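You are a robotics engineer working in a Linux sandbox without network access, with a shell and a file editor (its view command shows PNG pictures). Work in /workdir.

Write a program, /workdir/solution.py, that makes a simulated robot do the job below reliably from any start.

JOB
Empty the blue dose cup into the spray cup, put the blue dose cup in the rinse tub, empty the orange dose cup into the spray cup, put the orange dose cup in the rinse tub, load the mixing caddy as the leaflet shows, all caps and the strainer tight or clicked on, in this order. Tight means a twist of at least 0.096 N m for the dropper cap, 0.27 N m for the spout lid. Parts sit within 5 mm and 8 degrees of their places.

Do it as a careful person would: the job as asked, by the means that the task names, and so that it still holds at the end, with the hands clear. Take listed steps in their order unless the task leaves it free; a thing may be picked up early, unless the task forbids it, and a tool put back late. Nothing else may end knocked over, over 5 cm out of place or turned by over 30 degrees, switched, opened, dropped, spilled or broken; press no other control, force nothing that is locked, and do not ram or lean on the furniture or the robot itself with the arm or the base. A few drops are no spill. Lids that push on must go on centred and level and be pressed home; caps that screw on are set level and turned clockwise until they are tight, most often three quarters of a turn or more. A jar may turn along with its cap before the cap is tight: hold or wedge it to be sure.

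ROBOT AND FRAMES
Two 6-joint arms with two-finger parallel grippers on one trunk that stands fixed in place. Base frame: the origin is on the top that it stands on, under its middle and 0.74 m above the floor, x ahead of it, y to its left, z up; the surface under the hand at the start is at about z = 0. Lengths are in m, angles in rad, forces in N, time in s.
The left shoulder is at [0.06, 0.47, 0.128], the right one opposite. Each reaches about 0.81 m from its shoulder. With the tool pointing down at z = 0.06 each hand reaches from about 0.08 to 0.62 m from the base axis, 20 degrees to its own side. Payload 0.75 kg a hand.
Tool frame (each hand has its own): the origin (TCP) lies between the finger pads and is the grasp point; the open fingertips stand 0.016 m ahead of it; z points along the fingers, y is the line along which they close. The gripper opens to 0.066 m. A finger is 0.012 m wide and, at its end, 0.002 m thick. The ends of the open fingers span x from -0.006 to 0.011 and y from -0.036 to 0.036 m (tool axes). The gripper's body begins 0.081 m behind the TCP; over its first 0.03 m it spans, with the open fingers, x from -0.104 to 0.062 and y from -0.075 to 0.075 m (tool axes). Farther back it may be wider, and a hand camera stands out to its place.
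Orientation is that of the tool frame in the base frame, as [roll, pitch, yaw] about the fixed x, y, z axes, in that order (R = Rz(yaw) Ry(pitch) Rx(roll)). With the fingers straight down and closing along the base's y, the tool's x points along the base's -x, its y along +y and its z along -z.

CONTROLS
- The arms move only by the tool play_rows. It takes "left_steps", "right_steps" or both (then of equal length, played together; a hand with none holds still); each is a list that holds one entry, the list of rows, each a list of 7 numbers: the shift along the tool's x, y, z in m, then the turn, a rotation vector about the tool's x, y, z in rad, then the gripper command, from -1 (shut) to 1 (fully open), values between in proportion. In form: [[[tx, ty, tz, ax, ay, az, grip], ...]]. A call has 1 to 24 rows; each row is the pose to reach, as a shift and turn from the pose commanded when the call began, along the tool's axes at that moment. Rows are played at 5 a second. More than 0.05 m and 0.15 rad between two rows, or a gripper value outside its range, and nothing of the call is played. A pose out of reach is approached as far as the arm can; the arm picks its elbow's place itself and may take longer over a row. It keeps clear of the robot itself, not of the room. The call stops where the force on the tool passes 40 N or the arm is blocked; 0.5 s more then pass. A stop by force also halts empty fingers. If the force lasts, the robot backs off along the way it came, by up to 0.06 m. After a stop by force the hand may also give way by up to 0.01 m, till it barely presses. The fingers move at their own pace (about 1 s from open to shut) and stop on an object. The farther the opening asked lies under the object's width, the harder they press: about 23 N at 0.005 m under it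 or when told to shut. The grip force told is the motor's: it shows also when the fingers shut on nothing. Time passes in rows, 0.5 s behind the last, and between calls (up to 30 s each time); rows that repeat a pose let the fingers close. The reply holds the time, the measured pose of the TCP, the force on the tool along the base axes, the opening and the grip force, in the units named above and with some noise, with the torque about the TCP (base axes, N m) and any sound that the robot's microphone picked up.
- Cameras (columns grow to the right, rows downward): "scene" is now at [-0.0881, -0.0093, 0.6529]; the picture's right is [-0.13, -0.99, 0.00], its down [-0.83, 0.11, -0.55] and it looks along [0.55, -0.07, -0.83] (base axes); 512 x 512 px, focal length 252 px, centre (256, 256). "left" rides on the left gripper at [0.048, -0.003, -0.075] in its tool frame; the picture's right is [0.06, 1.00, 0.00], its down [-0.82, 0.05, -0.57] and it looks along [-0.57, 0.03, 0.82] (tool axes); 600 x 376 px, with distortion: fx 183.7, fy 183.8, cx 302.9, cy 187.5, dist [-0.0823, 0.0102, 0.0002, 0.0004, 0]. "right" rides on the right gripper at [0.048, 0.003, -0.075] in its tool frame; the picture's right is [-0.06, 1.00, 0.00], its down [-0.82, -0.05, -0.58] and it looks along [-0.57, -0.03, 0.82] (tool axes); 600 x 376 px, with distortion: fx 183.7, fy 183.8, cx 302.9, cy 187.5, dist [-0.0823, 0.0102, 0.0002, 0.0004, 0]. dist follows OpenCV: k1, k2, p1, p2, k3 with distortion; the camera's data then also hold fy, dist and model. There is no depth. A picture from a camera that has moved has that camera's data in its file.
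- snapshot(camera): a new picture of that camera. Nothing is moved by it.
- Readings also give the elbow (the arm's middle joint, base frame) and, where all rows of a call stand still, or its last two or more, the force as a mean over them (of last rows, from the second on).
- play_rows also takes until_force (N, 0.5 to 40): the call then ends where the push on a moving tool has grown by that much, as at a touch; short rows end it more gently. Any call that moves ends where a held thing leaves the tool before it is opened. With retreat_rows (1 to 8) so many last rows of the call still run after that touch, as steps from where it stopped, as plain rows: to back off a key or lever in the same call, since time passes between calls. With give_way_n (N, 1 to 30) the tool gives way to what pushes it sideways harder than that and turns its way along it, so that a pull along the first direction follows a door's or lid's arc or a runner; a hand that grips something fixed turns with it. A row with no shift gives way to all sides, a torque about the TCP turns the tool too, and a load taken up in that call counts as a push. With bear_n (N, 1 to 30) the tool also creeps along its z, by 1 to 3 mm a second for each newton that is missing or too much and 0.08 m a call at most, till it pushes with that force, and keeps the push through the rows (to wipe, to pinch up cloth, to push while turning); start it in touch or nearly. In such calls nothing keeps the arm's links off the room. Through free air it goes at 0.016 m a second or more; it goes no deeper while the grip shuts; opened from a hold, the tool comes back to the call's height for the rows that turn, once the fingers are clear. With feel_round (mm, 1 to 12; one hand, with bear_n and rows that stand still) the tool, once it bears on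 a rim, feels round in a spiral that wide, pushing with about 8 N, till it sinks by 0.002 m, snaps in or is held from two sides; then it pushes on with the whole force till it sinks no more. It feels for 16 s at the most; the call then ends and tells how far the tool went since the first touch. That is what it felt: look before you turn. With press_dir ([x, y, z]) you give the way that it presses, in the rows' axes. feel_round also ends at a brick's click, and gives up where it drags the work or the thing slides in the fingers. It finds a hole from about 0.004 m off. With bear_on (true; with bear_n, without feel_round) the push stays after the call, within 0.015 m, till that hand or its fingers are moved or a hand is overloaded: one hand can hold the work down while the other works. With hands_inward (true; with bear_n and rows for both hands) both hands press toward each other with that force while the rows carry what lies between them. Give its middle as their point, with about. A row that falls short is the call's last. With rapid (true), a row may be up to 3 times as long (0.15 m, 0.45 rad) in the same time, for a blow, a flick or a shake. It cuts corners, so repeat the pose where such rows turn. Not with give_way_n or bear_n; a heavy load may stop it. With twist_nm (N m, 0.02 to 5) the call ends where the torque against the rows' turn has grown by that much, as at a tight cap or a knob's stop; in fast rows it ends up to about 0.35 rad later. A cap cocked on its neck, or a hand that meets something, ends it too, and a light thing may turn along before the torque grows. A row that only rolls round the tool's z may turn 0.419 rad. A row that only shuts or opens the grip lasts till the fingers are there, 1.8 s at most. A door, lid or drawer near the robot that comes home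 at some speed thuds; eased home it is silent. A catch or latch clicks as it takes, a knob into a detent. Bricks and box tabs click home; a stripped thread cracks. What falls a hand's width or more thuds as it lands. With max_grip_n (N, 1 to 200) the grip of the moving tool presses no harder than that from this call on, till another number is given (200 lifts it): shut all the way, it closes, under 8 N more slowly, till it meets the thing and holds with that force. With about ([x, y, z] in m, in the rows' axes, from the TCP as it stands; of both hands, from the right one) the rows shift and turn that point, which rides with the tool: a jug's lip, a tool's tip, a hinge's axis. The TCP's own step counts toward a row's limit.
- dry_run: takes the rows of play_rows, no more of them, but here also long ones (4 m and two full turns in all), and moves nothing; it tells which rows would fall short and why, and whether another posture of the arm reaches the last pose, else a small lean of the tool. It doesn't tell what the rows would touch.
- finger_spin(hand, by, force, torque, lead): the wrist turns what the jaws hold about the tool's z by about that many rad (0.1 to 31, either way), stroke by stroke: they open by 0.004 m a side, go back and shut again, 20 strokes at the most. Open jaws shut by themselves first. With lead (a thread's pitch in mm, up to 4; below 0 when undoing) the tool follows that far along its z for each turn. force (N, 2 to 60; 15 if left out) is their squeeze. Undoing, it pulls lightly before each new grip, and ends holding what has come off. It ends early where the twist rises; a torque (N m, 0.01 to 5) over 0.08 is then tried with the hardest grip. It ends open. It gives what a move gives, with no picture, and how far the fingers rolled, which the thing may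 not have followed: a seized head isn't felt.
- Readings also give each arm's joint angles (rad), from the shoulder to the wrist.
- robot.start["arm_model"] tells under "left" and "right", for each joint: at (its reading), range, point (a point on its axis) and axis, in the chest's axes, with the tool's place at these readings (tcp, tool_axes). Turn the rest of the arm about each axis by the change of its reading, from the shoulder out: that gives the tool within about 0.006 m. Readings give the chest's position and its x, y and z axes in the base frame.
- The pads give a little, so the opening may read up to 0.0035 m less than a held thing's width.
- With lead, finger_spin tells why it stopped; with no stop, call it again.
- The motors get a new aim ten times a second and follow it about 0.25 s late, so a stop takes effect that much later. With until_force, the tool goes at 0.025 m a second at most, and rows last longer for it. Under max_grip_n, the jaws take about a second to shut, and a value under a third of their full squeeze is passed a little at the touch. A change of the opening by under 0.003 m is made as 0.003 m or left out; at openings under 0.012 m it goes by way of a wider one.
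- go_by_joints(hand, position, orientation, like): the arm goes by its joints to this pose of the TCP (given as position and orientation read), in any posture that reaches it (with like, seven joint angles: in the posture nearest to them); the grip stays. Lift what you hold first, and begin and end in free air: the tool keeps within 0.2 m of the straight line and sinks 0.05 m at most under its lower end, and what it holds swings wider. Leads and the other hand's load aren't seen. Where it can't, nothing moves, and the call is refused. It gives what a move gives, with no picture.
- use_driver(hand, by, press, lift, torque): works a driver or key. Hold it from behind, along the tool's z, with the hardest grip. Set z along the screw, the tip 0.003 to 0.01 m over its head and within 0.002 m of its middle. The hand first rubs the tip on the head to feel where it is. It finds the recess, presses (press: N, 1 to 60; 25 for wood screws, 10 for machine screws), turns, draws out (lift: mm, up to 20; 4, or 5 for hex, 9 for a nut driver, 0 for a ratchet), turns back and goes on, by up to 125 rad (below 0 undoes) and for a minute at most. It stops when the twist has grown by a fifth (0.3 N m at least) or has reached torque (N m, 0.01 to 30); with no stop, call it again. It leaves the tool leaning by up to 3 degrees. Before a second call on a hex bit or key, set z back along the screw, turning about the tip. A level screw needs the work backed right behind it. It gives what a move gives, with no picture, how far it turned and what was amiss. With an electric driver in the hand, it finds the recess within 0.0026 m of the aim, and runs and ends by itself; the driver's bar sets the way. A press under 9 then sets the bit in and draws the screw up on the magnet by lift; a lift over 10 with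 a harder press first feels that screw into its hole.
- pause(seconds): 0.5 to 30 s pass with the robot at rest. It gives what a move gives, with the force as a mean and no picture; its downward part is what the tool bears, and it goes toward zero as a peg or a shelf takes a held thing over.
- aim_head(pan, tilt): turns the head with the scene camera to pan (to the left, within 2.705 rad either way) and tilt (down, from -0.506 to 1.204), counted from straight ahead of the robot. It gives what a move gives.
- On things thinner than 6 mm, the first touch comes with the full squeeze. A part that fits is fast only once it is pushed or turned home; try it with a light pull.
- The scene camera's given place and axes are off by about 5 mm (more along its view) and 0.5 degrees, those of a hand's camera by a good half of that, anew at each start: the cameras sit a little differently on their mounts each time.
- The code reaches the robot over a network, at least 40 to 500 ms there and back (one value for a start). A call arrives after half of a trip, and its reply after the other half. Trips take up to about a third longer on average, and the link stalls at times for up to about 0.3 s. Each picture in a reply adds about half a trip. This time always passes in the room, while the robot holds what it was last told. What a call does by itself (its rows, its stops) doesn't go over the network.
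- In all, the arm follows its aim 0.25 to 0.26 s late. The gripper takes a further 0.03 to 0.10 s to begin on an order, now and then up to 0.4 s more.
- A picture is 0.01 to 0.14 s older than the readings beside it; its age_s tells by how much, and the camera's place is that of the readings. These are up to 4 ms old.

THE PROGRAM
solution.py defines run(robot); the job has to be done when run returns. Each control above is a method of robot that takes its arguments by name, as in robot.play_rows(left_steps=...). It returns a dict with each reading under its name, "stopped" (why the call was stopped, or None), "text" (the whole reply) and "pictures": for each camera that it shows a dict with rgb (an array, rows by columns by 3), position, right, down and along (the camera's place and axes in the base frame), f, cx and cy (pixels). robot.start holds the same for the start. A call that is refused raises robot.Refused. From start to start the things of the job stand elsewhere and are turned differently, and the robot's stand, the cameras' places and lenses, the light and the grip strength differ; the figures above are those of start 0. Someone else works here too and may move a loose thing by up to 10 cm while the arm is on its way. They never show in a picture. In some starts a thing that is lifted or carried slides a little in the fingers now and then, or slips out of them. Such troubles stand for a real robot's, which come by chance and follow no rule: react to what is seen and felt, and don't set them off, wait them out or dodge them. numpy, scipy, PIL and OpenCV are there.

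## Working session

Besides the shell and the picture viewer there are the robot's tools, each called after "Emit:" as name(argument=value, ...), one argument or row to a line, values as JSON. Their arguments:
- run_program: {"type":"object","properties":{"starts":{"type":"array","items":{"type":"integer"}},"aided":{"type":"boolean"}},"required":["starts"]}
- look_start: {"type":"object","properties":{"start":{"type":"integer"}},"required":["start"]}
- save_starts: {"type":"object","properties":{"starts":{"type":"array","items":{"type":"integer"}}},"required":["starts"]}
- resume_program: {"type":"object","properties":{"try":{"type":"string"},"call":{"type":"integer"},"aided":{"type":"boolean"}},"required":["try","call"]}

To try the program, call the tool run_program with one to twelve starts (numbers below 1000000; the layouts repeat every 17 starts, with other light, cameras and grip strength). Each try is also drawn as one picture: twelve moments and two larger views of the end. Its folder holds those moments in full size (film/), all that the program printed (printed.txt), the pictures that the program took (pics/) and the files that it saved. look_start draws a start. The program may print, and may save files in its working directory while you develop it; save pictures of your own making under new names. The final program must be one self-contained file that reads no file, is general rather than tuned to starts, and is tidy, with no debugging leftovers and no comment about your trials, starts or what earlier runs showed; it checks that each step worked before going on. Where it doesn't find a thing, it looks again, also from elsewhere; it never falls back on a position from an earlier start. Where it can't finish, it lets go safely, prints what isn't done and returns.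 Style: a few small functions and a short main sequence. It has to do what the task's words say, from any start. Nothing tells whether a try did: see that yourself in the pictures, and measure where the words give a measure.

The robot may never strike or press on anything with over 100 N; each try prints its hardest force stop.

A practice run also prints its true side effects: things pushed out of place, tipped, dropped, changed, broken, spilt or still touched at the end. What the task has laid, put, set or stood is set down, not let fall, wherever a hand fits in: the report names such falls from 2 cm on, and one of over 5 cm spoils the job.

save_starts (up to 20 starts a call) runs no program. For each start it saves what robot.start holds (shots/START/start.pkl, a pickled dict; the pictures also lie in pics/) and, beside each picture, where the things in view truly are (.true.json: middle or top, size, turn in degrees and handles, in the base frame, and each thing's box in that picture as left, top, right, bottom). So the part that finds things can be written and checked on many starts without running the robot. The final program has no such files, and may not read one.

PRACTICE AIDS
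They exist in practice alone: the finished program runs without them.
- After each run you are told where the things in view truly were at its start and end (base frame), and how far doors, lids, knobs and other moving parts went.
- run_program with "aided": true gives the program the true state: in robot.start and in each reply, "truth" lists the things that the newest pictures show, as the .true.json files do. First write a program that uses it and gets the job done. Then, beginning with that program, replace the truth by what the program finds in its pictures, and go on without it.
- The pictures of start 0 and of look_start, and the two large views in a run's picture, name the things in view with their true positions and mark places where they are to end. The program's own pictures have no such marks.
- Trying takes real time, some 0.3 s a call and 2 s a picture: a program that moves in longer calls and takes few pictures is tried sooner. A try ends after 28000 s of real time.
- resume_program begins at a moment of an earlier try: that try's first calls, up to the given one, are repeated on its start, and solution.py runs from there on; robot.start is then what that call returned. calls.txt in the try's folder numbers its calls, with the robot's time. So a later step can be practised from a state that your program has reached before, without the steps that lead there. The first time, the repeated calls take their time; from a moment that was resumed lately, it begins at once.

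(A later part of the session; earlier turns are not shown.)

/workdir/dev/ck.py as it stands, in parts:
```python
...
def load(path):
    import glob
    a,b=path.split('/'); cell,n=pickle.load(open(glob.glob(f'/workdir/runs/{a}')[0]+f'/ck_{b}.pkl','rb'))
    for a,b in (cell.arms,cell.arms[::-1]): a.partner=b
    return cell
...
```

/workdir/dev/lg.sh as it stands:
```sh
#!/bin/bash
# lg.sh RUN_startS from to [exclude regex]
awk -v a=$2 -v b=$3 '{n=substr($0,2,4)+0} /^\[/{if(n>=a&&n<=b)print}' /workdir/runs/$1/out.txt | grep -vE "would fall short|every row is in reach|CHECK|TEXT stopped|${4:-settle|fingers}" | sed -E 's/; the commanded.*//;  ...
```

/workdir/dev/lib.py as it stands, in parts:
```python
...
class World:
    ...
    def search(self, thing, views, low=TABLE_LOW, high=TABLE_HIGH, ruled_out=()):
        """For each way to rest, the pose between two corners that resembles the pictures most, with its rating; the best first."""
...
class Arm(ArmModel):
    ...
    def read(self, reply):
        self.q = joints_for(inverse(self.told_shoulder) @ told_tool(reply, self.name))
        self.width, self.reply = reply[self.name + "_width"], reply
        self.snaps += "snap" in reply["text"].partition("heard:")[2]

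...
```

```bash
cd /workdir; sed -n 1,27p src/p5_motion.py; sed -n 135,226p src/p5_motion.py; cat dev/tr.py
```

```text
# ---------------------------------------------------------------- moving an arm

STIFFNESS = np.array([43, 265, 227, 10, 37, 10])
HOME = np.array([0, -0.45, 1.65, 0, 1.9, 0])


def subdivided(waypoints, pace):
    """The joint waypoints after the first, with more between them so that the tool steps no farther than the pace."""
    steps = []
    for start, end in zip(waypoints[:-1], waypoints[1:]):
        tools = link_poses(np.linspace(start, end, 9))[2]
        ways = gap(tools[:-1], tools[1:])
        count = 8 * max(norm(ways[:, :3]).max(), norm(ways[:, 3:]).max() / 3, np.abs(end - start).max() / 50) / pace
        steps.append(np.linspace(start, end, int(count) + 2)[1:])
    return np.concatenate(steps)


def straight(start, end, spacing=0.01):
    """Poses on the straight way from one pose to another, the first left out."""
    way = gap(start, end)
    count = int(max(norm(way[:3]), norm(way[3:]) / 8) / spacing) + 1
    return start @ nudge(np.linspace(0, 1, count + 1)[1:, None] * way)


def told_tool(reply, side):

    def settle(self, tool, tolerance, point=(0, 0, 0), pace=0.02):
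        """Goes straight to a pose and corrects until a point of the tool is near enough to where it should be; height counts half."""
        for _ in range(6):
            self.glide(tool, pace)
            miss = carry(self.tool, np.array([point])) - carry(tool, np.array([point]))
            if norm(miss[0] * (1, 1, 0.5)) < tolerance and norm(gap(tool, self.tool)[3:]) < 15 * tolerance:
                break

    def set_fingers(self, opening, force=200):
        self.opening = np.clip(opening, 0, OPENING)
        self.send([self.command] * 4, max_grip_n=force)


def limit_room(q):
    """How far joints stay inside their limits; an elbow that is too straight counts less, as it hardly moves the hand."""
    over_low = np.maximum(q - JOINTS_LOW, (q - JOINTS_LOW) * (1, 1, 0.25, 1, 1, 1))
    return np.minimum(over_low, JOINTS_HIGH - q).min(-1)


def room(world, arm, q, width=None, load=None, without=()):
    """For each set of joint readings, the gap between the arm, with a load (thing, pose in the tool), and all else."""
    bodies = arm.bodies(q, max(arm.width, arm.opening) if width is None else width)[:-1]
    points = [carry(pose, shape.skin) for shape, pose in bodies]
    padding = [np.full(len(shape.skin), 0 if i < len(FINGERS) else 5 * MM) for i, (shape, _) in enumerate(bodies)]
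    without = [*without, world.load_of(arm)]
    if load:
        points.append(carry(arm.tool_at(q) @ load[1], load[0].shape.skin))
        padding.append(np.zeros(len(load[0].shape.skin)))
        without.append(load[0])
    points = np.concatenate(points, -2)
    gaps = np.minimum(clearance(points, world.bodies(without) + arm.partner.bodies()), points[..., 2] - world.unseen_height)
    return (np.minimum(gaps, TABLE_HIGH[0] - points[..., 0]) - np.concatenate(padding)).min(-1)


def effort(start, end):
    return norm((end - start) * (1, 1, 0.8, 0.4, 0.4, 0.2))


def levelled(arm, path, load_pose):
    """A joint path with the tool turned as little as is needed to keep its load upright."""
    tools = arm.tool_at(path)
    loads = tools @ load_pose
    righting = Rotation.from_rotvec(unit(np.cross(loads[:, :3, 2], UP)) * tilt_of(loads)[:, None])
    return arm.joints_to(pose_of(tools[:, :3, 3], righting.as_matrix() @ tools[:, :3, :3]))


def detours(arm, goal):
    """Ways round, the short ones first: up from the start, in toward the arm's easy reach, and out and down to the goal."""
    random, ends, routes = np.random.default_rng(0), arm.tool_at(np.array([arm.q, goal])), []
    shoulder = arm.told_shoulder[:3, 3]
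    easy = shoulder + 0.36 * unit((ends[:, :3, 3].mean(0) - shoulder) * (1, 1, 0)) + 0.08 * UP
    for _ in range(300):
        lifted = shift(z=random.uniform(0, 0.16, 2)) @ ends
        drawn_in = shift(*(random.random() * (random.normal(easy, 0.05) - lifted[:, :3, 3])).T) @ lifted
        stops = arm.joints_to(np.array([lifted[0], *drawn_in, lifted[1]]))
        routes.append([q for q in stops if random.random() < 0.65 and limit_room(q) > -0.05] or [HOME])
    yield from sorted(routes, key=lambda route: effort(np.array([arm.q, *route]), np.array([*route, goal])).sum())


def plan_path(world, arm, goal, load, wanted):
    """A joint path to a goal that keeps a cup upright and, but for its ends, keeps a wanted gap to everything."""
    if limit_room(goal) < -0.05:
        return None
    margin = room(world, arm, np.array([arm.q, goal]), load=load) - 2 * MM
    if margin[1] < -8 * MM:
        return None
    for route in chain([[]], detours(arm, goal)):
        path = subdivided([arm.q, *route, goal], 0.02)
        if load and load[0].name in OPEN_CUPS:
            path = levelled(arm, path, load[1])
            if limit_room(path).min() < -0.05 or np.abs(np.diff([arm.q, *path], axis=0)).max() > 0.5:
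                continue
        places = arm.tool_at(path)[:, :3, 3]
        from_ends = norm(places[:, None] - [arm.tool[:3, 3], places[-1]])
        needed = np.minimum((margin + 0.2 * np.maximum(from_ends - 0.01, 0)).min(-1), wanted)
        if all((room(world, arm, path[first::4], load=load) >= needed[first::4]).all() for first in range(min(4, len(path)))):
            return path if load and load[0].name in OPEN_CUPS else [*route, goal]
    return None


def travel(world, arm, *goals):
    """Moves an arm by its joints, round all that stands in the way, to the first of some goals that it can get to."""
    load = world.load_of(arm) and (world.load_of(arm), world.load_of(arm).local_pose)
    for wanted, goal in product((0.02, 0.007), goals):
        path = plan_path(world, arm, goal, load, wanted)
        if path is not None:
            return arm.go(path, 0.022 if load or wanted < 0.02 else 0.035)
    raise Trouble(f"no clear way for the {arm.name} arm")


def viewpoints(world, arm, target, distance, earlier, side):
# dev: tracing, checkpoints
from dv import *
import os,traceback,functools
T0=time.time()
LOG=open('out.txt','a',buffering=1) if os.path.basename(os.getcwd())!='dev' else sys.stdout
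G={'R':None,'cell':None,'depth':0,'npic':0}
def note(*a):
    R=G['R']; print(f"[{R.n if R else 0:4d}]"+'  '*G['depth'],*a,file=LOG)
class Rec:
    def __init__(s,robot,n=0):
        s.r=robot; s.n=n; s.log=[('start',{},robot.start)]; s.start=robot.start; s.Refused=robot.Refused; s.truth={}; s.last=robot.start
    def __getattr__(s,n):
        def f(**k):
            try: r=getattr(s.r,n)(**k)
            except s.Refused as e: note('REFUSED',n,k.get('hand'),str(e)[:150]); raise
            s.n+=1; s.last=r
            s.log.append((n,k,{a:b for a,b in r.items() if a!='pictures'}))
            if r.get('stopped'): note('STOPPED',r['stopped'])
            t=r.get('text','')
            for line in t.split('\n'):
                if not line.startswith(('clock','left_','right_','chest','head','taken','stops so far','right joints','left joints')) and line.strip(): note('TEXT',line[:200])
            for x in r.get('truth') or []:
                if isinstance(x,dict) and 'name' in x:
                    try: s.truth[truth_name(x)]=x
                    except Exception: pass
            return r
        return f
    def save(s): pickle.dump(s.log,open('log.pkl','wb'))
def short(x):
    if isinstance(x,(Thing,ArmModel,Head)): return x.name
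    if isinstance(x,Grip): return f'grip(w{x.width*1000:.0f},l{np.arctan2(-x.pose[0,2],-x.pose[2,2])/DEG:.0f})'
    if isinstance(x,Hold): return f'hold({x.arm.name},{short(x.grip)},{len(x.poses) if x.poses.ndim>2 else 1})'
    if isinstance(x,Seat): return f'seat({short(x.base)},{x.pose[:3,3].round(3)})'
    if isinstance(x,(float,np.floating)): return f'{x:.4g}'
    if isinstance(x,np.ndarray): return str(x.round(3)) if x.size<=6 else ('P'+str(x[:3,3].round(3)) if x.shape==(4,4) else '..')
    if isinstance(x,(Cell,World)): return ''
    if isinstance(x,(tuple,list)): return '('+','.join(short(y) for y in x[:6])+')'
    if isinstance(x,(str,int,bool,type(None))): return str(x)
    return type(x).__name__
def wrap(owner,name,result=False):
    f=getattr(owner,name)
    @functools.wraps(f)
    def g(*a,**k):
        note(name,*[short(x) for x in a],*[f'{p}={short(x)}' for p,x in k.items()]); G['depth']+=1
        try: r=f(*a,**k)
        except Trouble as e:
            if not getattr(e,'told',0): note('TROUBLE',e); e.told=1
            raise
        finally: G['depth']-=1
        if result: note(' ->',short(r))
        return r
    setattr(owner,name,g)
    if owner is lib: globals()[name]=g
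def abbr(n): w=n.split(); return w[0][:5] if len(w)==1 else w[0][:3]+'_'+w[1][:3]
_look=Cell.look
def look(self,camera,*focus,vague=False):
    w=self.world; before={t:t.local_pose for t in w.known()}; tool0=camera.tool if camera is not w.head else None
    sh=_look(self,camera,*focus,vague=vague); v=self.view; G['npic']+=1; n=G['R'].n
    mv={t:gap(p,t.local_pose) for t,p in before.items()}
    note('look',camera.name,'' if tool0 is None else 'dtool '+str((gap(tool0,camera.tool)[:3]*1000).round(1)),' '.join(f"{abbr(t.name)}:{100*x:.0f}"+(f"({norm(mv[t][:3])*1000:.1f},{norm(mv[t][3:])/DEG:.1f})" if norm(mv[t][:3])>.001 or norm(mv[t][3:])>DEG else '') for t,x in sh.items() if x<.5 and t.name!='leaflet' or t in focus or t.holder or norm(mv[t][:3])>.001 or norm(mv[t][3:])>DEG))
    if G.get('ov',True):
        os.makedirs('ov',exist_ok=True); cv2.imwrite(f'ov/{n:04d}_{camera.name}.jpg',overlay(w,v,1.5)[...,::-1],[1,85])
    return sh
Cell.look=look
_settle=Arm.settle
def settle(self,tool,*a,**k):
    n=G['R'].n; r=_settle(self,tool,*a,**k); g=gap(tool,self.tool); note('settle',self.name,'calls',G['R'].n-n,'err',(g[:3]*1000).round(1),(g[3:]*1000).round(0)); return r
Arm.settle=settle
_sf=Arm.set_fingers
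def sf(self,*a,**k):
    t=self.tool; r=_sf(self,*a,**k); note('fingers',self.name,short(a),'->',self.width,self.reply[self.name+'_finger_force'],'moved',(gap(t,self.tool)[:3]*1000).round(1)); return r
Arm.set_fingers=sf
def checkpoint(cell,tag):
    R=cell.robot; cell.robot=None
    for a in cell.arms: a.robot=None
    pickle.dump((cell,R.n),open(f'ck_{tag}.pkl','wb')); cell.robot=R
    for a in cell.arms: a.robot=R
    note('CHECKPOINT',tag,'call',R.n)
def begin(robot,ck=None):
    if ck:
        cell,n=pickle.load(open(ck if ck.startswith('/') else '/workdir/runs/'+ck,'rb')); R=Rec(robot,n); cell.robot=R
        for a in cell.arms:
            q=a.q; a.robot=R; a.learned=np.clip(a.learned,-.003,.003) if 'old' in G else a.learned
            if a.name+'_position' in robot.start: a.read(robot.start)
            if norm(q-a.q)>.03: print('RESUME MISMATCH',a.name,q-a.q); G['R']=R; a.guess_command()
        for a,b in (cell.arms,cell.arms[::-1]): a.partner=b
        G['R']=R
    else:
        R=G['R']=Rec(robot); cell=Cell(R)
    G['cell']=cell
    return cell
def guarded(f):
    def run(robot):
        t0=time.time()
        try: f(robot)
        except Exception: s=traceback.format_exc(); note(s); print(s[-600:])
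        finally:
            G['R'].save(); print('real',round(time.time()-t0),'cpu',round(time.process_time()),'calls',G['R'].n)
    return run
def truth_gap(thing):
    x=G['R'].truth.get(thing.name.replace('capped ',''))
    return x and (np.round(1000*(np.array(x.get('centre',x.get('top')))-thing.middle),1),'tilt',x.get('tilt'),round(tilt_of(thing.pose)/DEG,1))
for n in('pick','inspect','survey','set_down','let_go','stopover','find','tour','recover','park','pour','press','make_room'): wrap(lib,n,n in('inspect','stopover'))

_follow=Arm.follow
def follow(self,waypoints,*a,**k):
    q0=self.q; le=self.learned.copy(); r=_follow(self,waypoints,*a,**k)
    if r and k.get('free',True) and k.get('push') is None:
        held=[t.name for t in G['cell'].world.known() if t.holder is self] if G['cell'] else []
        pickle.dump((self.name,q0,np.array(waypoints),self.q,le,held),open('moves.pkl','ab'))
    return r
Arm.follow=follow
def tr(n): x=G['R'].truth.get(n); return x and (x['centre'],x['yaw'],x['tilt'],x.get('foot_top_z'))
for n in('screw_on','approach','lower'): wrap(lib,n,n=='lower')
_stroke=lib.stroke
def stroke(cell,cap,twist,count,*a):
    r=_stroke(cell,cap,twist,count,*a); jar=cap.base and cap.base.name
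    note('stroke',count,short(twist.grip),'resisted',r,'cap',(cap.middle*1000).round(1),'tilt',round(tilt_of(cap.pose)/DEG,1),tr(cap.name),jar and tr(jar)); return r
lib.stroke=stroke
_ho=lib.hollowness
def ho(*a):
    r=_ho(*a); note('hollowness %.2f'%r); return r
lib.hollowness=ho
wrap(lib,'find_open_end')
```

```bash
cd /workdir/dev; W=200 bash lg.sh 048_start100 948 1203 'settle|look (left|right) *$' | head -150
```

```text
[ 948] STEP 12 keep the paint in the caddy real 1894
[ 948] find capped paint
[ 948] inspect capped paint
[ 950] look right cap_pai:93(2.8,3.8)
[ 952] look right 
[ 952] -> 1.228
[ 952] INSPECTED capped paint 1.23 agree 0.90 rate 0.64 base [-6.2 -3.8 -0.9]
[ 953] HOLDS capped paint True [0.6 0.7 0.1] lean 1.3 [-6.2 -3.8 -0.9]
[ 953] HOLDS capped paint True [0.6 0.7 0.1] lean 1.3 [-6.2 -3.8 -0.9]
[ 953] STEP 13 put the spray cup in the caddy real 1903
[ 953] pick spray cup hold(left,grip(w52,l-0),1)
[ 953] approach spray cup hold(left,grip(w52,l-0),1)
[ 955] look left spr_cup:97
[ 959] look left spr_cup:91
[ 963] fingers left (0,14) -> 0.0517 13.3 moved [-0.3 0.1 -0.4]
[ 965] look left spr_cup:88
[ 965] set_down spray cup seat(caddy,[0.304 0.005 0.007])
[ 966] STOPPED row 6 (left hand): the held thing left the tool
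[ 966] TROUBLE the left arm was stopped: row 6 (left hand): the held thing left the tool
[ 966] recover keep_load=1
[ 968] find caddy
[ 968] inspect caddy
[ 970] look left bot_boa:38 spr_cup:8
[ 972] look left spr_cup:18
[ 972] -> 0.9798
[ 972] INSPECTED caddy 0.98 agree 0.98 rate 0.54 [-5.9 -4.8 0.6]
[ 972] find spray cup
[ 974] inspect spray cup
[ 976] look left spr_cup:19
[ 978] look left bot_boa:96(19.7,0.3) spr_cup:21
[ 978] -> 0.162
[ 978] INSPECTED spray cup 0.16 agree 0.16 rate -0.31 [83.9 50. -6.1]
[ 982] look left spr_cup:19
[ 984] look left spr_cup:22
[ 987] look left spr_cup:18
[ 989] look left rin_tub:78(1.2,0.4) spr_cup:21
[ 989] reconsidered spray cup [0.4 0.172 0.008] 0 -> [ 0.476 0.221 -0.001] 5
[ 989] inspect spray cup
[ 991] look left spr_cup:27
[ 993] look left spr_cup:25
[ 993] reconsidered spray cup [ 0.476 0.221 -0.001] 5 -> [0.459 0.22 0.017] 45
[ 993] -> 0.4879
[ 993] INSPECTED spray cup 0.49 agree 0.49 rate 0.70 [-3.6 -4.7 -3.2]
[ 993] reconsidered spray cup [0.459 0.22 0.017] 45 -> [0.495 0.217 0.005] 16
[ 993] inspect spray cup
[ 995] look left spr_cup:32
[ 997] look left rin_tub:100(2.5,0.0) spr_cup:32
[ 997] -> 0.3349
[ 997] INSPECTED spray cup 0.33 agree 0.33 rate 0.40 [-18.1 -3.8 -1. ]
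[ 997] reconsidered spray cup [0.495 0.217 0.005] 16 -> [0.558 0.257 0.005] 16
[ 997] inspect spray cup
[ 999] look left spr_cup:26
[1001] look left spr_cup:17
[1001] reconsidered spray cup [0.558 0.257 0.005] 16 -> [0.555 0.246 0. ] 0
[1001] -> 0.3139
[1001] INSPECTED spray cup 0.31 agree 0.31 rate 0.36 [-70.8 -24.4 2. ]
[1003] tour 
[1005] look left rin_tub:44
[1008] look left spr_cup:69(2.1,0.5)
[1011] look left bot_boa:44
[1014] look left spr_cup:47
[1016] look left 
[1018] look left 
[1021] look left 
[1023] look left 
[1028] look right 
[1030] look right 
[1033] look right 
[1035] look right 
[1037] look right 
[1039] look right 
[1041] look right 
[1043] look right 
[1044] reconsidered spray cup [0.461 0.221 0.017] 47 -> [ 0.549 -0.164 0.005] 17
[1044] inspect spray cup
[1046] look right spr_cup:31
[1048] look right spr_cup:41(1.3,0.1)
[1048] -> 0.337
[1048] INSPECTED spray cup 0.34 agree 0.34 rate 0.00 [-54.7 386.4 -0.9]
[1048] reconsidered spray cup [ 0.55 -0.164 0.005] 16 -> [0.543 0.026 0.005] 16
[1048] inspect spray cup
[1051] look left spr_cup:40(1.7,1.1)
[1053] look left spr_cup:36
[1053] -> 0.3664
[1053] INSPECTED spray cup 0.37 agree 0.37 rate 0.40 [-46.7 196.7 -1. ]
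[1053] reconsidered spray cup [0.542 0.025 0.005] 16 -> [-0.039 -0.055 0.005] 16
[1053] inspect spray cup
[1058] look right spr_cup:22
[1061] look right spr_cup:13
[1061] -> 0.166
[1061] INSPECTED spray cup 0.17 agree 0.17 rate -0.01 [533.4 272.5 -1. ]
[1063] tour 
[1065] look left rin_tub:48
[1068] look left spr_cup:63(2.1,0.4)
[1071] look left bot_boa:44
[1074] look left 
[1076] look left 
[1078] look left cap_pai:76(1.0,0.7)
[1081] look left 
[1083] look left 
[1086] look right 
[1088] look right 
[1091] look right 
[1093] look right 
[1095] look right 
[1097] look right 
[1099] look right 
[1101] look right 
[1102] reconsidered spray cup [0.461 0.221 0.017] 48 -> [0.545 0.066 0.005] 16
[1102] inspect spray cup
[1104] look left spr_cup:24
[1106] look left 
[1106] -> 0.3524
[1106] INSPECTED spray cup 0.35 agree 0.35 rate 0.00 [-50.6 155.1 -1. ]
[1106] reconsidered spray cup [0.546 0.066 0.005] 16 -> [ 0.548 -0.003 0.005] 16
[1106] inspect spray cup
[1110] look right spr_cup:26
[1112] look right rin_tub:90(2.6,0.4) spr_cup:27
[1112] -> 0.2933
[1112] INSPECTED spray cup 0.29 agree 0.29 rate 0.00 [-52.7 223.8 -1. ]
[1112] reconsidered spray cup [ 0.548 -0.003 0.005] 16 -> [0.542 0.15 0.005] 16
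[1112] inspect spray cup
[1115] look left spr_cup:42
[1117] look left spr_cup:32
[1117] reconsidered spray cup [0.542 0.15 0.005] 16 -> [0.543 0.151 0.005] 16
[1117] -> 0.4006
[1117] INSPECTED spray cup 0.40 agree 0.40 rate 0.00 [-47.2 73. -1. ]
[1117] TROUBLE the spray cup is nowhere to be seen
[1117] recover keep_load=2
[1119] find caddy
[1119] inspect caddy
[1121] look left 
[1123] look left 
[1123] -> 0.9861
[1123] INSPECTED caddy 0.99 agree 0.99 rate 0.53 [-5.9 -4.9 0.6]
[1123] find spray cup
[1125] inspect spray cup
[1127] look left spr_cup:55(2.1,0.7)
[1129] look left spr_cup:48
[1129] -> 0.5038
[1129] INSPECTED spray cup 0.50 agree 0.50 rate 0.71 [-5.8 -4.8 -2.2]
[1134] look left 
[1136] look left rin_tub:72(1.0,0.3)
[1139] look left 
[1141] look left 
[1141] reconsidered spray cup [0.461 0.221 0.017] 47 -> [0.46 0.218 0.007] 32
[1141] inspect spray cup
[1143] look left bot_boa:49 spr_cup:84(12.4,21.9)
[1145] look left 
[1145] -> 0.7898
```

```bash
cd /workdir/dev; export OMP_NUM_THREADS=1; cat > x8.py <<'E'
from dv import *
import glob
from scipy.spatial.transform import Rotation
for run in sorted(glob.glob('/workdir/runs/0[2-4]*_start*')):
    try: L=pickle.load(open(run+'/log.pkl','rb'))
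    except Exception: continue
    for n,(name,k,r) in enumerate(L):
        if r.get('stopped') and 'left the tool' in r['stopped']:
            side='left' if 'left hand' in r['stopped'] else 'right'
            p=[np.array(L[n-i][2][side+'_position']) for i in (4,3,2,1,0)]
            rows=np.array(k[side+'_steps'][0])
            print(run[14:],n,r['stopped'][11:18],'w %.4f F %.0f'%(L[n-1][2][side+'_width'],L[n-1][2][side+'_finger_force']),'z',[round(x[2],3) for x in p],'moved',((p[-1]-p[-2])*1000).round(),'rows',len(rows),'heard',r['text'].partition('heard:')[2][:20].strip())
E
python3 x8.py; cat sh.py | head -20
```

```text
030_start0 90 row 4 ( w 0.0343 F 23 z [np.float64(0.098), np.float64(0.098), np.float64(0.098), np.float64(0.096), np.float64(0.094)] moved [ 5. -6. -3.] rows 4 heard 
035_start7 348 row 4 ( w 0.0207 F 24 z [np.float64(0.164), np.float64(0.164), np.float64(0.163), np.float64(0.164), np.float64(0.164)] moved [1. 3. 1.] rows 4 heard 
036_start5 380 row 18  w 0.0282 F 33 z [np.float64(0.156), np.float64(0.16), np.float64(0.16), np.float64(0.16), np.float64(0.173)] moved [-16.   3.  13.] rows 24 heard 
036_start5 416 row 19  w 0.0284 F 33 z [np.float64(0.158), np.float64(0.158), np.float64(0.158), np.float64(0.159), np.float64(0.173)] moved [-14.   5.  14.] rows 24 heard 
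036_start5 462 row 18  w 0.0282 F 33 z [np.float64(0.154), np.float64(0.157), np.float64(0.156), np.float64(0.157), np.float64(0.171)] moved [-16.   6.  14.] rows 24 heard 
036_start5 506 row 22  w 0.0282 F 33 z [np.float64(0.158), np.float64(0.154), np.float64(0.156), np.float64(0.156), np.float64(0.171)] moved [-16.   4.  15.] rows 24 heard 
# python3 sh.py RUN n1 n2 ... [-c cols] [-s scale]: tile overlays
import sys,glob,cv2,numpy as np
a=sys.argv[1:]; cols=2; sc=.66
if '-c' in a: i=a.index('-c'); cols=int(a[i+1]); del a[i:i+2]
if '-s' in a: i=a.index('-s'); sc=float(a[i+1]); del a[i:i+2]
crop=None
if '-x' in a: i=a.index('-x'); crop=[int(v) for v in a[i+1].split(',')]; del a[i:i+2]
d=f'/workdir/runs/{a[0]}'; F=sorted(glob.glob(d+'/ov/*'))
sel=[]
for x in a[1:]:
    lo,hi=(x.split('-')+[x])[:2]; sel+=[f for f in F if int(lo)<=int(f.split('/')[-1][:4])<=int(hi)]
ims=[]
for f in sel:
    im=cv2.imread(f)
    if crop: im=im[crop[1]:crop[3],crop[0]:crop[2]]
    im=cv2.resize(im,None,fx=sc,fy=sc,interpolation=cv2.INTER_AREA if sc<1 else cv2.INTER_CUBIC); cv2.putText(im,f.split('/')[-1][:-4],(4,16),0,.55,(0,0,255),2); ims.append(im)
h,w=max(i.shape[0] for i in ims),max(i.shape[1] for i in ims); W=np.zeros((h*((len(ims)+cols-1)//cols),w*cols,3),np.uint8)
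for j,im in enumerate(ims): W[j//cols*h:j//cols*h+im.shape[0],j%cols*w:j%cols*w+im.shape[1]]=im
cv2.imwrite('/tmp/a.png',W); print(len(ims),W.shape)Traceback (most recent call last):
  File "/workdir/dev/x8.py", line 10, in <module>
    p=[np.array(L[n-i][2][side+'_position']) for i in (4,3,2,1,0)]
                ~~~~~~~~~^^^^^^^^^^^^^^^^^^
KeyError: 'right_position'
```

```bash
cd /workdir/dev; export OMP_NUM_THREADS=1; cat > x8.py <<'E'
from dv import *
import glob,re
for run in sorted(glob.glob('/workdir/runs/0[34]*_start*')):
    try: L=pickle.load(open(run+'/log.pkl','rb')); txt=open(run+'/out.txt').read().split('\n')
    except Exception: continue
    if run[14:17]<'037': continue
    for n,(name,k,r) in enumerate(L):
        if r.get('stopped') and 'left the tool' in r['stopped']:
            side='left' if 'left hand' in r['stopped'] else 'right'
            B=[l[2] for l in L[:n+1] if side+'_position' in l[2] and l[0]!='snapshot'][-4:]
            p=[np.array(b[side+'_position']) for b in B]
            rows=np.array(k[side+'_steps'][0])
            ctx=[l for l in txt if re.match(r'\[ *\d+\]',l) and int(l[1:5])<=n and re.search(r'set_down|pick|pour|screw_on|let_go',l)][-1][6:].strip()[:40]
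            print(run[14:],n,r['stopped'][11:18],'w %.4f F %.0f'%(B[-2][side+'_width'],B[-2][side+'_finger_force']),'z',[float(round(x[2],3)) for x in p],'moved',((p[-1]-p[-2])*1000).round(),'rows',len(rows),'|',ctx)
E
python3 x8.py; python3 sh.py 048_start100 959 965 970 976 991 993 -c 3 -s 0.58
```

```text
037_start11 285 row 4 ( w 0.0177 F 26 z [0.146, 0.142, 0.142, 0.147] moved [ 1. -0.  5.] rows 4 | set_down  paint seat(caddy,[ 0.383 -0.08
041_start31 276 row 5 ( w 0.0176 F 24 z [0.097, 0.097, 0.117, 0.17] moved [23. 61. 54.] rows 24 | set_down  paint seat(caddy,[ 0.378 -0.17
041_start31 622 row 5 ( w 0.0176 F 25 z [0.13, 0.104, 0.104, 0.126] moved [ 1.  1. 22.] rows 5 | pick  paint hold(right,grip(w19,l-0),1)
041_start40 317 row 4 ( w 0.0200 F 26 z [0.126, 0.126, 0.146, 0.176] moved [25. 55. 31.] rows 19 | set_down  gloss seat(caddy,[ 0.378 -0.05
041_start40 414 row 5 ( w 0.0338 F 26 z [0.031, 0.031, 0.05, 0.108] moved [29. 30. 58.] rows 24 | set_down  paint seat(caddy,[ 0.377 -0.13
043_start19 251 row 6 ( w 0.0201 F 22 z [0.122, 0.122, 0.14, 0.165] moved [33. 96. 25.] rows 17 | set_down  gloss seat(caddy,[0.372 0.044 
043_start46 207 row 6 ( w 0.0495 F 32 z [0.03, 0.03, 0.047, 0.115] moved [-10.   8.  68.] rows 24 | set_down  reducer seat(None,[0.19  0.014
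044_start59 728 row 5 ( w 0.0516 F 14 z [0.07, 0.07, 0.089, 0.132] moved [ 14. -13.  43.] rows 24 | set_down  spray cup seat(caddy,[ 0.253 -
048_start100 966 row 6 ( w 0.0517 F 14 z [0.08, 0.081, 0.098, 0.182] moved [-33. -30.  83.] rows 24 | set_down  spray cup seat(caddy,[0.304 0.
048_start105 443 row 5 ( w 0.0221 F 32 z [0.147, 0.148, 0.148, 0.169] moved [ 0. -1. 21.] rows 5 | pick  reducer hold(right,grip(w23,l-15),
6 (654, 1566, 3)
```

View /tmp/a.png

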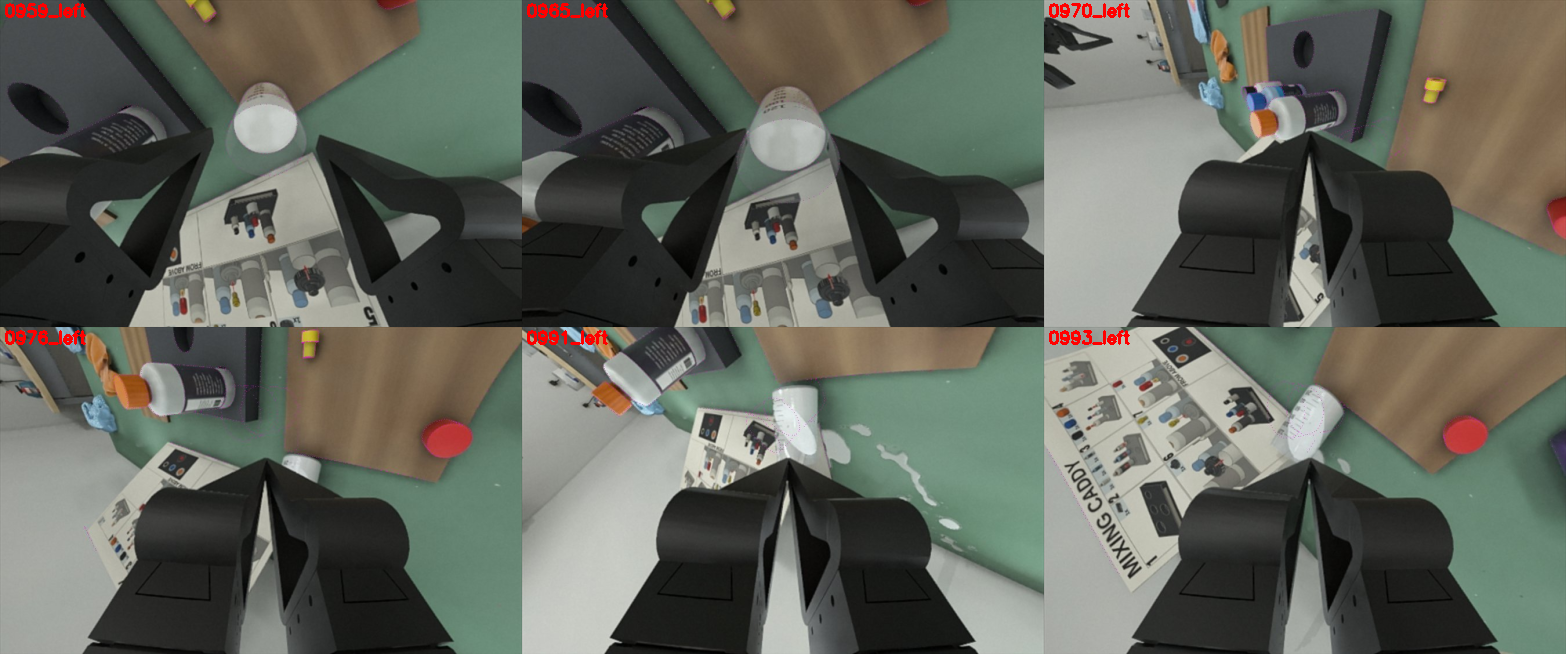

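```bash
cd /workdir/dev; W=170 bash lg.sh 048_start105 1045 1135 'settle|look (left|right) *$' | head -90; echo ...; W=170 bash lg.sh 048_start105 0 310 'settle|look |fingers|inspect |->|hollow|find_open' | grep -iE "lid|FOUND|TROUBLE" | cut -c1-400 | head -40
```

```text
[1046] look right 
[1046] -> 0.9205
[1046] INSPECTED caddy 0.92 agree 0.92 rate 0.37 [ 2.4 4.7 -0. ]
[1047] find capped paint
[1047] inspect capped paint
[1049] look right 
[1051] look right 
[1051] -> 1.094
[1051] INSPECTED capped paint 1.09 agree 0.76 rate 0.40 base [ 3.6 4.8 -2.1]
[1052] HOLDS capped paint True [-0.4 1.4 0.5] lean 0.7 [ 3.6 4.8 -2.1]
[1052] HOLDS capped paint True [-0.4 1.4 0.5] lean 0.7 [ 3.6 4.8 -2.1]
[1052] STEP 13 put the spray cup in the caddy real 2179
[1052] pick spray cup hold(left,grip(w52,l-15),1)
[1052] approach spray cup hold(left,grip(w52,l-15),1)
[1054] look left spr_cup:89
[1056] look left spr_cup:82
[1058] fingers left (0,14) -> 0.0515 12.3 moved [-0.3 -0.1 0. ]
[1060] look left spr_cup:90
[1060] set_down spray cup seat(caddy,[ 0.253 -0.062 0.008])
[1064] look left caddy:13 cup_boa:25 bot_boa:38 cap_red:41 spr_cup:83
[1064] TROUBLE the caddy is not where it was
[1064] recover keep_load=1
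[1067] look left spr_cup:82
[1067] find caddy
[1067] inspect caddy
[1069] look right 
[1071] look right 
[1071] -> 0.7675
[1071] INSPECTED caddy 0.77 agree 0.77 rate 0.33 [ 2.3 4.7 -0. ]
[1072] set_down spray cup seat(caddy,[ 0.253 -0.062 0.008])
[1075] look left caddy:14 cup_boa:34 bot_boa:36 cap_red:43 spr_cup:81(1.2,0.6)
[1075] TROUBLE the caddy is not where it was
[1075] recover keep_load=2
[1078] look left spr_cup:78(1.3,0.4)
[1078] find caddy
[1078] inspect caddy
[1080] look right 
[1082] look right caddy:49 bot_boa:36
[1082] -> 0.7037
[1082] INSPECTED caddy 0.70 agree 0.70 rate 0.34 [ 2.3 4.7 -0. ]
[1086] look right 
[1088] look right 
[1091] look right 
[1093] look right 
[1093] reconsidered caddy [ 0.291 -0.062 0. ] 0 -> [ 0.29 -0.062 0. ] 0
[1093] inspect caddy
[1095] look right 
[1097] look right spr_cup:82
[1097] -> 0.8147
[1097] INSPECTED caddy 0.81 agree 0.81 rate 0.33 [ 2.3 4.7 -0. ]
[1098] set_down spray cup seat(caddy,[ 0.253 -0.062 0.008])
[1101] look left caddy:16 bot_boa:31 cap_red:43 spr_cup:88
[1101] TROUBLE the caddy is not where it was
[1101] recover keep_load=0
[1101] park spray cup
[1101] stopover spray cup 0
[1101] -> (seat(None,[0.13 0.06 0. ]),..)
[1102] lower spray cup seat(None,[ 0.128 0.059 -0.005])
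[1109] -> False
[1109] let_go spray cup
[1111] fingers left (0.066) -> 0.0653 0.1 moved [-0.7 0.3 -0.2]
[1113] look left caddy:48 cup_boa:11 bot_boa:49 spr_cup:68(2.9,1.4)
[1114] find spray cup
[1114] inspect spray cup
[1116] look left caddy:31 bot_boa:21
[1118] look left caddy:35 spo_lid:47
[1118] -> 0.6731
[1118] INSPECTED spray cup 0.67 agree 0.67 rate 0.58 [ 2.6 1.7 -0.4]
[1122] look left caddy:36 spo_lid:48
[1124] look left caddy:37 spo_lid:46
[1127] look left caddy:31
[1129] look left caddy:29 spo_lid:36
[1129] reconsidered spray cup [0.129 0.056 0. ] 1 -> [0.129 0.055 0. ] 0
[1129] inspect spray cup
[1131] look left caddy:27 spr_cup:94(1.0,0.0) spo_lid:24
[1133] look left caddy:31
[1133] -> 0.8156
[1133] INSPECTED spray cup 0.82 agree 0.82 rate 0.45 [ 3. 1.7 -0. ]
[1133] find caddy
[1134] inspect caddy
...
[ 160] find spout lid
[ 165] INSPECTED spout lid 0.12 agree 0.12 rate 0.37 [-362.4 -55.5 -13.9]
[ 180] INSPECTED spout lid 0.11 agree 0.11 rate 0.27 [-373.2 -54.9 -11.9]
[ 184] INSPECTED spout lid 0.05 agree 0.05 rate 0.19 [-368.5 -2.7 -11.9]
[ 189] INSPECTED spout lid 0.09 agree 0.09 rate 0.22 [-325.9 -86.6 -10.4]
[ 235] INSPECTED spout lid 0.07 agree 0.07 rate 0.41 [-686.9 15.2 0. ]
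[ 241] INSPECTED spout lid 0.23 agree 0.23 rate 0.41 [-304.7 346.6 -37.2]
[ 248] INSPECTED spout lid 0.12 agree 0.12 rate 0.30 [-663.3 39. -0. ]
[ 294] INSPECTED spout lid 0.38 agree 0.38 rate 0.22 [ 1.6 -1.7 -0. ]
[ 299] INSPECTED spout lid 0.20 agree 0.20 rate 0.31 [-293. 255. -32.]
[ 303] INSPECTED spout lid 0.11 agree 0.11 rate 0.39 [-204.6 343.3 -39.3]
[ 303] TROUBLE the spout lid is nowhere to be seen
```

```bash
cd /workdir/dev; python3 sh.py 048_start105 1064 1082 1116 1131 292 294 -c 2 -s 0.85; cd ..; sed -n 1,100p src/p4_world.py
```

```text
6 (1437, 1530, 3)


# ---------------------------------------------------------------- what is believed about robot and things

class Belief:
    """Mean and covariance of all unknown errors."""

    def __init__(self):
        self.mean, self.covariance = np.zeros(0), np.zeros((0, 0))

    def add(self, spreads):
        slot = np.arange(len(spreads)) + len(self.mean)
        self.mean, self.covariance = np.pad(self.mean, (0, len(slot))), np.pad(self.covariance, (0, len(slot)))
        self.loosen(slot, np.diag(np.square(spreads)))
        return slot

    def fade(self, slot, share):
        self.mean[slot] *= share
        self.covariance[slot] *= share
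        self.covariance[:, slot] *= share

    def loosen(self, slot, covariance):
        self.covariance[np.ix_(slot, slot)] += covariance

    def saved(self):
        return self.mean.copy(), self.covariance.copy()

    def restore(self, saved):
        self.mean, self.covariance = saved[0].copy(), saved[1].copy()

    def twists(self, slot, pose_for):
        """How a pose that depends on a slot's errors moves with each error, in the base frame."""
        poses = pose_for(self.mean[slot] + 1e-6 * np.eye(len(slot) + 1, len(slot)))
        twists = np.zeros((6, len(self.mean)))
        twists[:, slot] = adjoint(poses[-1]) @ gap(poses[-1], poses[:-1]).T / 1e-6
        return twists


def spread(across, height, tilt, yaw):
    return np.array([across, across, height, tilt, tilt, yaw])


MISSED_SHARE, FOUND_SHARE, LIKELY_SHARE, SURE_SHARE, WELL_FOUND_SHARE = 0.25, 0.4, 0.5, 0.72, 0.8
SLIDE_SPREAD, SLIDES = np.array([3 * MM, MM, 5 * MM, 1.5 * DEG, 8 * DEG, 1.5 * DEG]), np.arange(-6, 25, 3) * MM


class Head:
    """The scene camera."""

    def __init__(self, belief):
        self.belief, self.name, self.gain = belief, "scene", np.ones(3, np.float32)
        self.slot = belief.add(spread(5 * MM, 8 * MM, 0.5 * DEG, 0.5 * DEG))

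    def setting(self, told_pose):
        return told_pose

    def camera_at(self, told_pose, errors=None):
        return told_pose @ nudge(self.belief.mean[self.slot] if errors is None else errors)

    def forget_posture(self):
        """The head stays as it is."""


class ArmModel:
    """Where an arm truly is at given joint readings."""

    BASE, OFFSETS, SAG, REST, MOUNT, JAWS = *(slice(i, i + 6) for i in range(0, 30, 6)), 30
    REST_SPREAD = spread(0.5 * MM, 0.5 * MM, 0.002, 0.002)

    def __init__(self, belief, name, mount):
        self.belief, self.name, self.gain = belief, name, np.ones(3, np.float32)
        self.slot = belief.add(np.r_[spread(5 * MM, 4 * MM, 0.005, 0.005), [0.03] * 6, [0.008] * 6,
                                     self.REST_SPREAD, spread(3 * MM, 3 * MM, 0.006, 0.006), MM])
        self.told_shoulder, self.mount = shift(*SHOULDERS[name]), mount
        self.q, self.seen_at, self.width = np.zeros(6), np.zeros(6), OPENING

    def setting(self, told_pose):
        return joints_for(inverse(self.told_shoulder) @ told_pose @ inverse(self.mount))

    def links_at(self, q, errors=None):
        errors = self.belief.mean[self.slot] if errors is None else errors
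        shoulder = self.told_shoulder @ nudge(errors[..., self.BASE])
        q = q + errors[..., self.OFFSETS] + errors[..., self.SAG] * gravity_loads(q)
        elbow, _, tool = link_poses(q)
        tool = displaced(shoulder @ tool, errors[..., self.REST]) @ shift(y=errors[..., self.JAWS])
        return shoulder @ turn(Z, q[..., 0]) @ turn(Y, q[..., 1]), shoulder @ elbow, tool

    def tool_at(self, q, errors=None):
        return self.links_at(q, errors)[2]

    def camera_at(self, q, errors=None):
        errors = self.belief.mean[self.slot] if errors is None else errors
        return self.tool_at(q, errors) @ self.mount @ nudge(errors[..., self.MOUNT])

    def joints_to(self, tool):
        """The readings at which the tool truly has a pose."""
        errors = self.belief.mean[self.slot]
        tool = displaced(tool @ shift(y=-errors[self.JAWS]), -errors[self.REST])
        q = joints_for(inverse(self.told_shoulder @ nudge(errors[self.BASE])) @ tool) - errors[self.OFFSETS]
        return q - errors[self.SAG] * gravity_loads(q)
```

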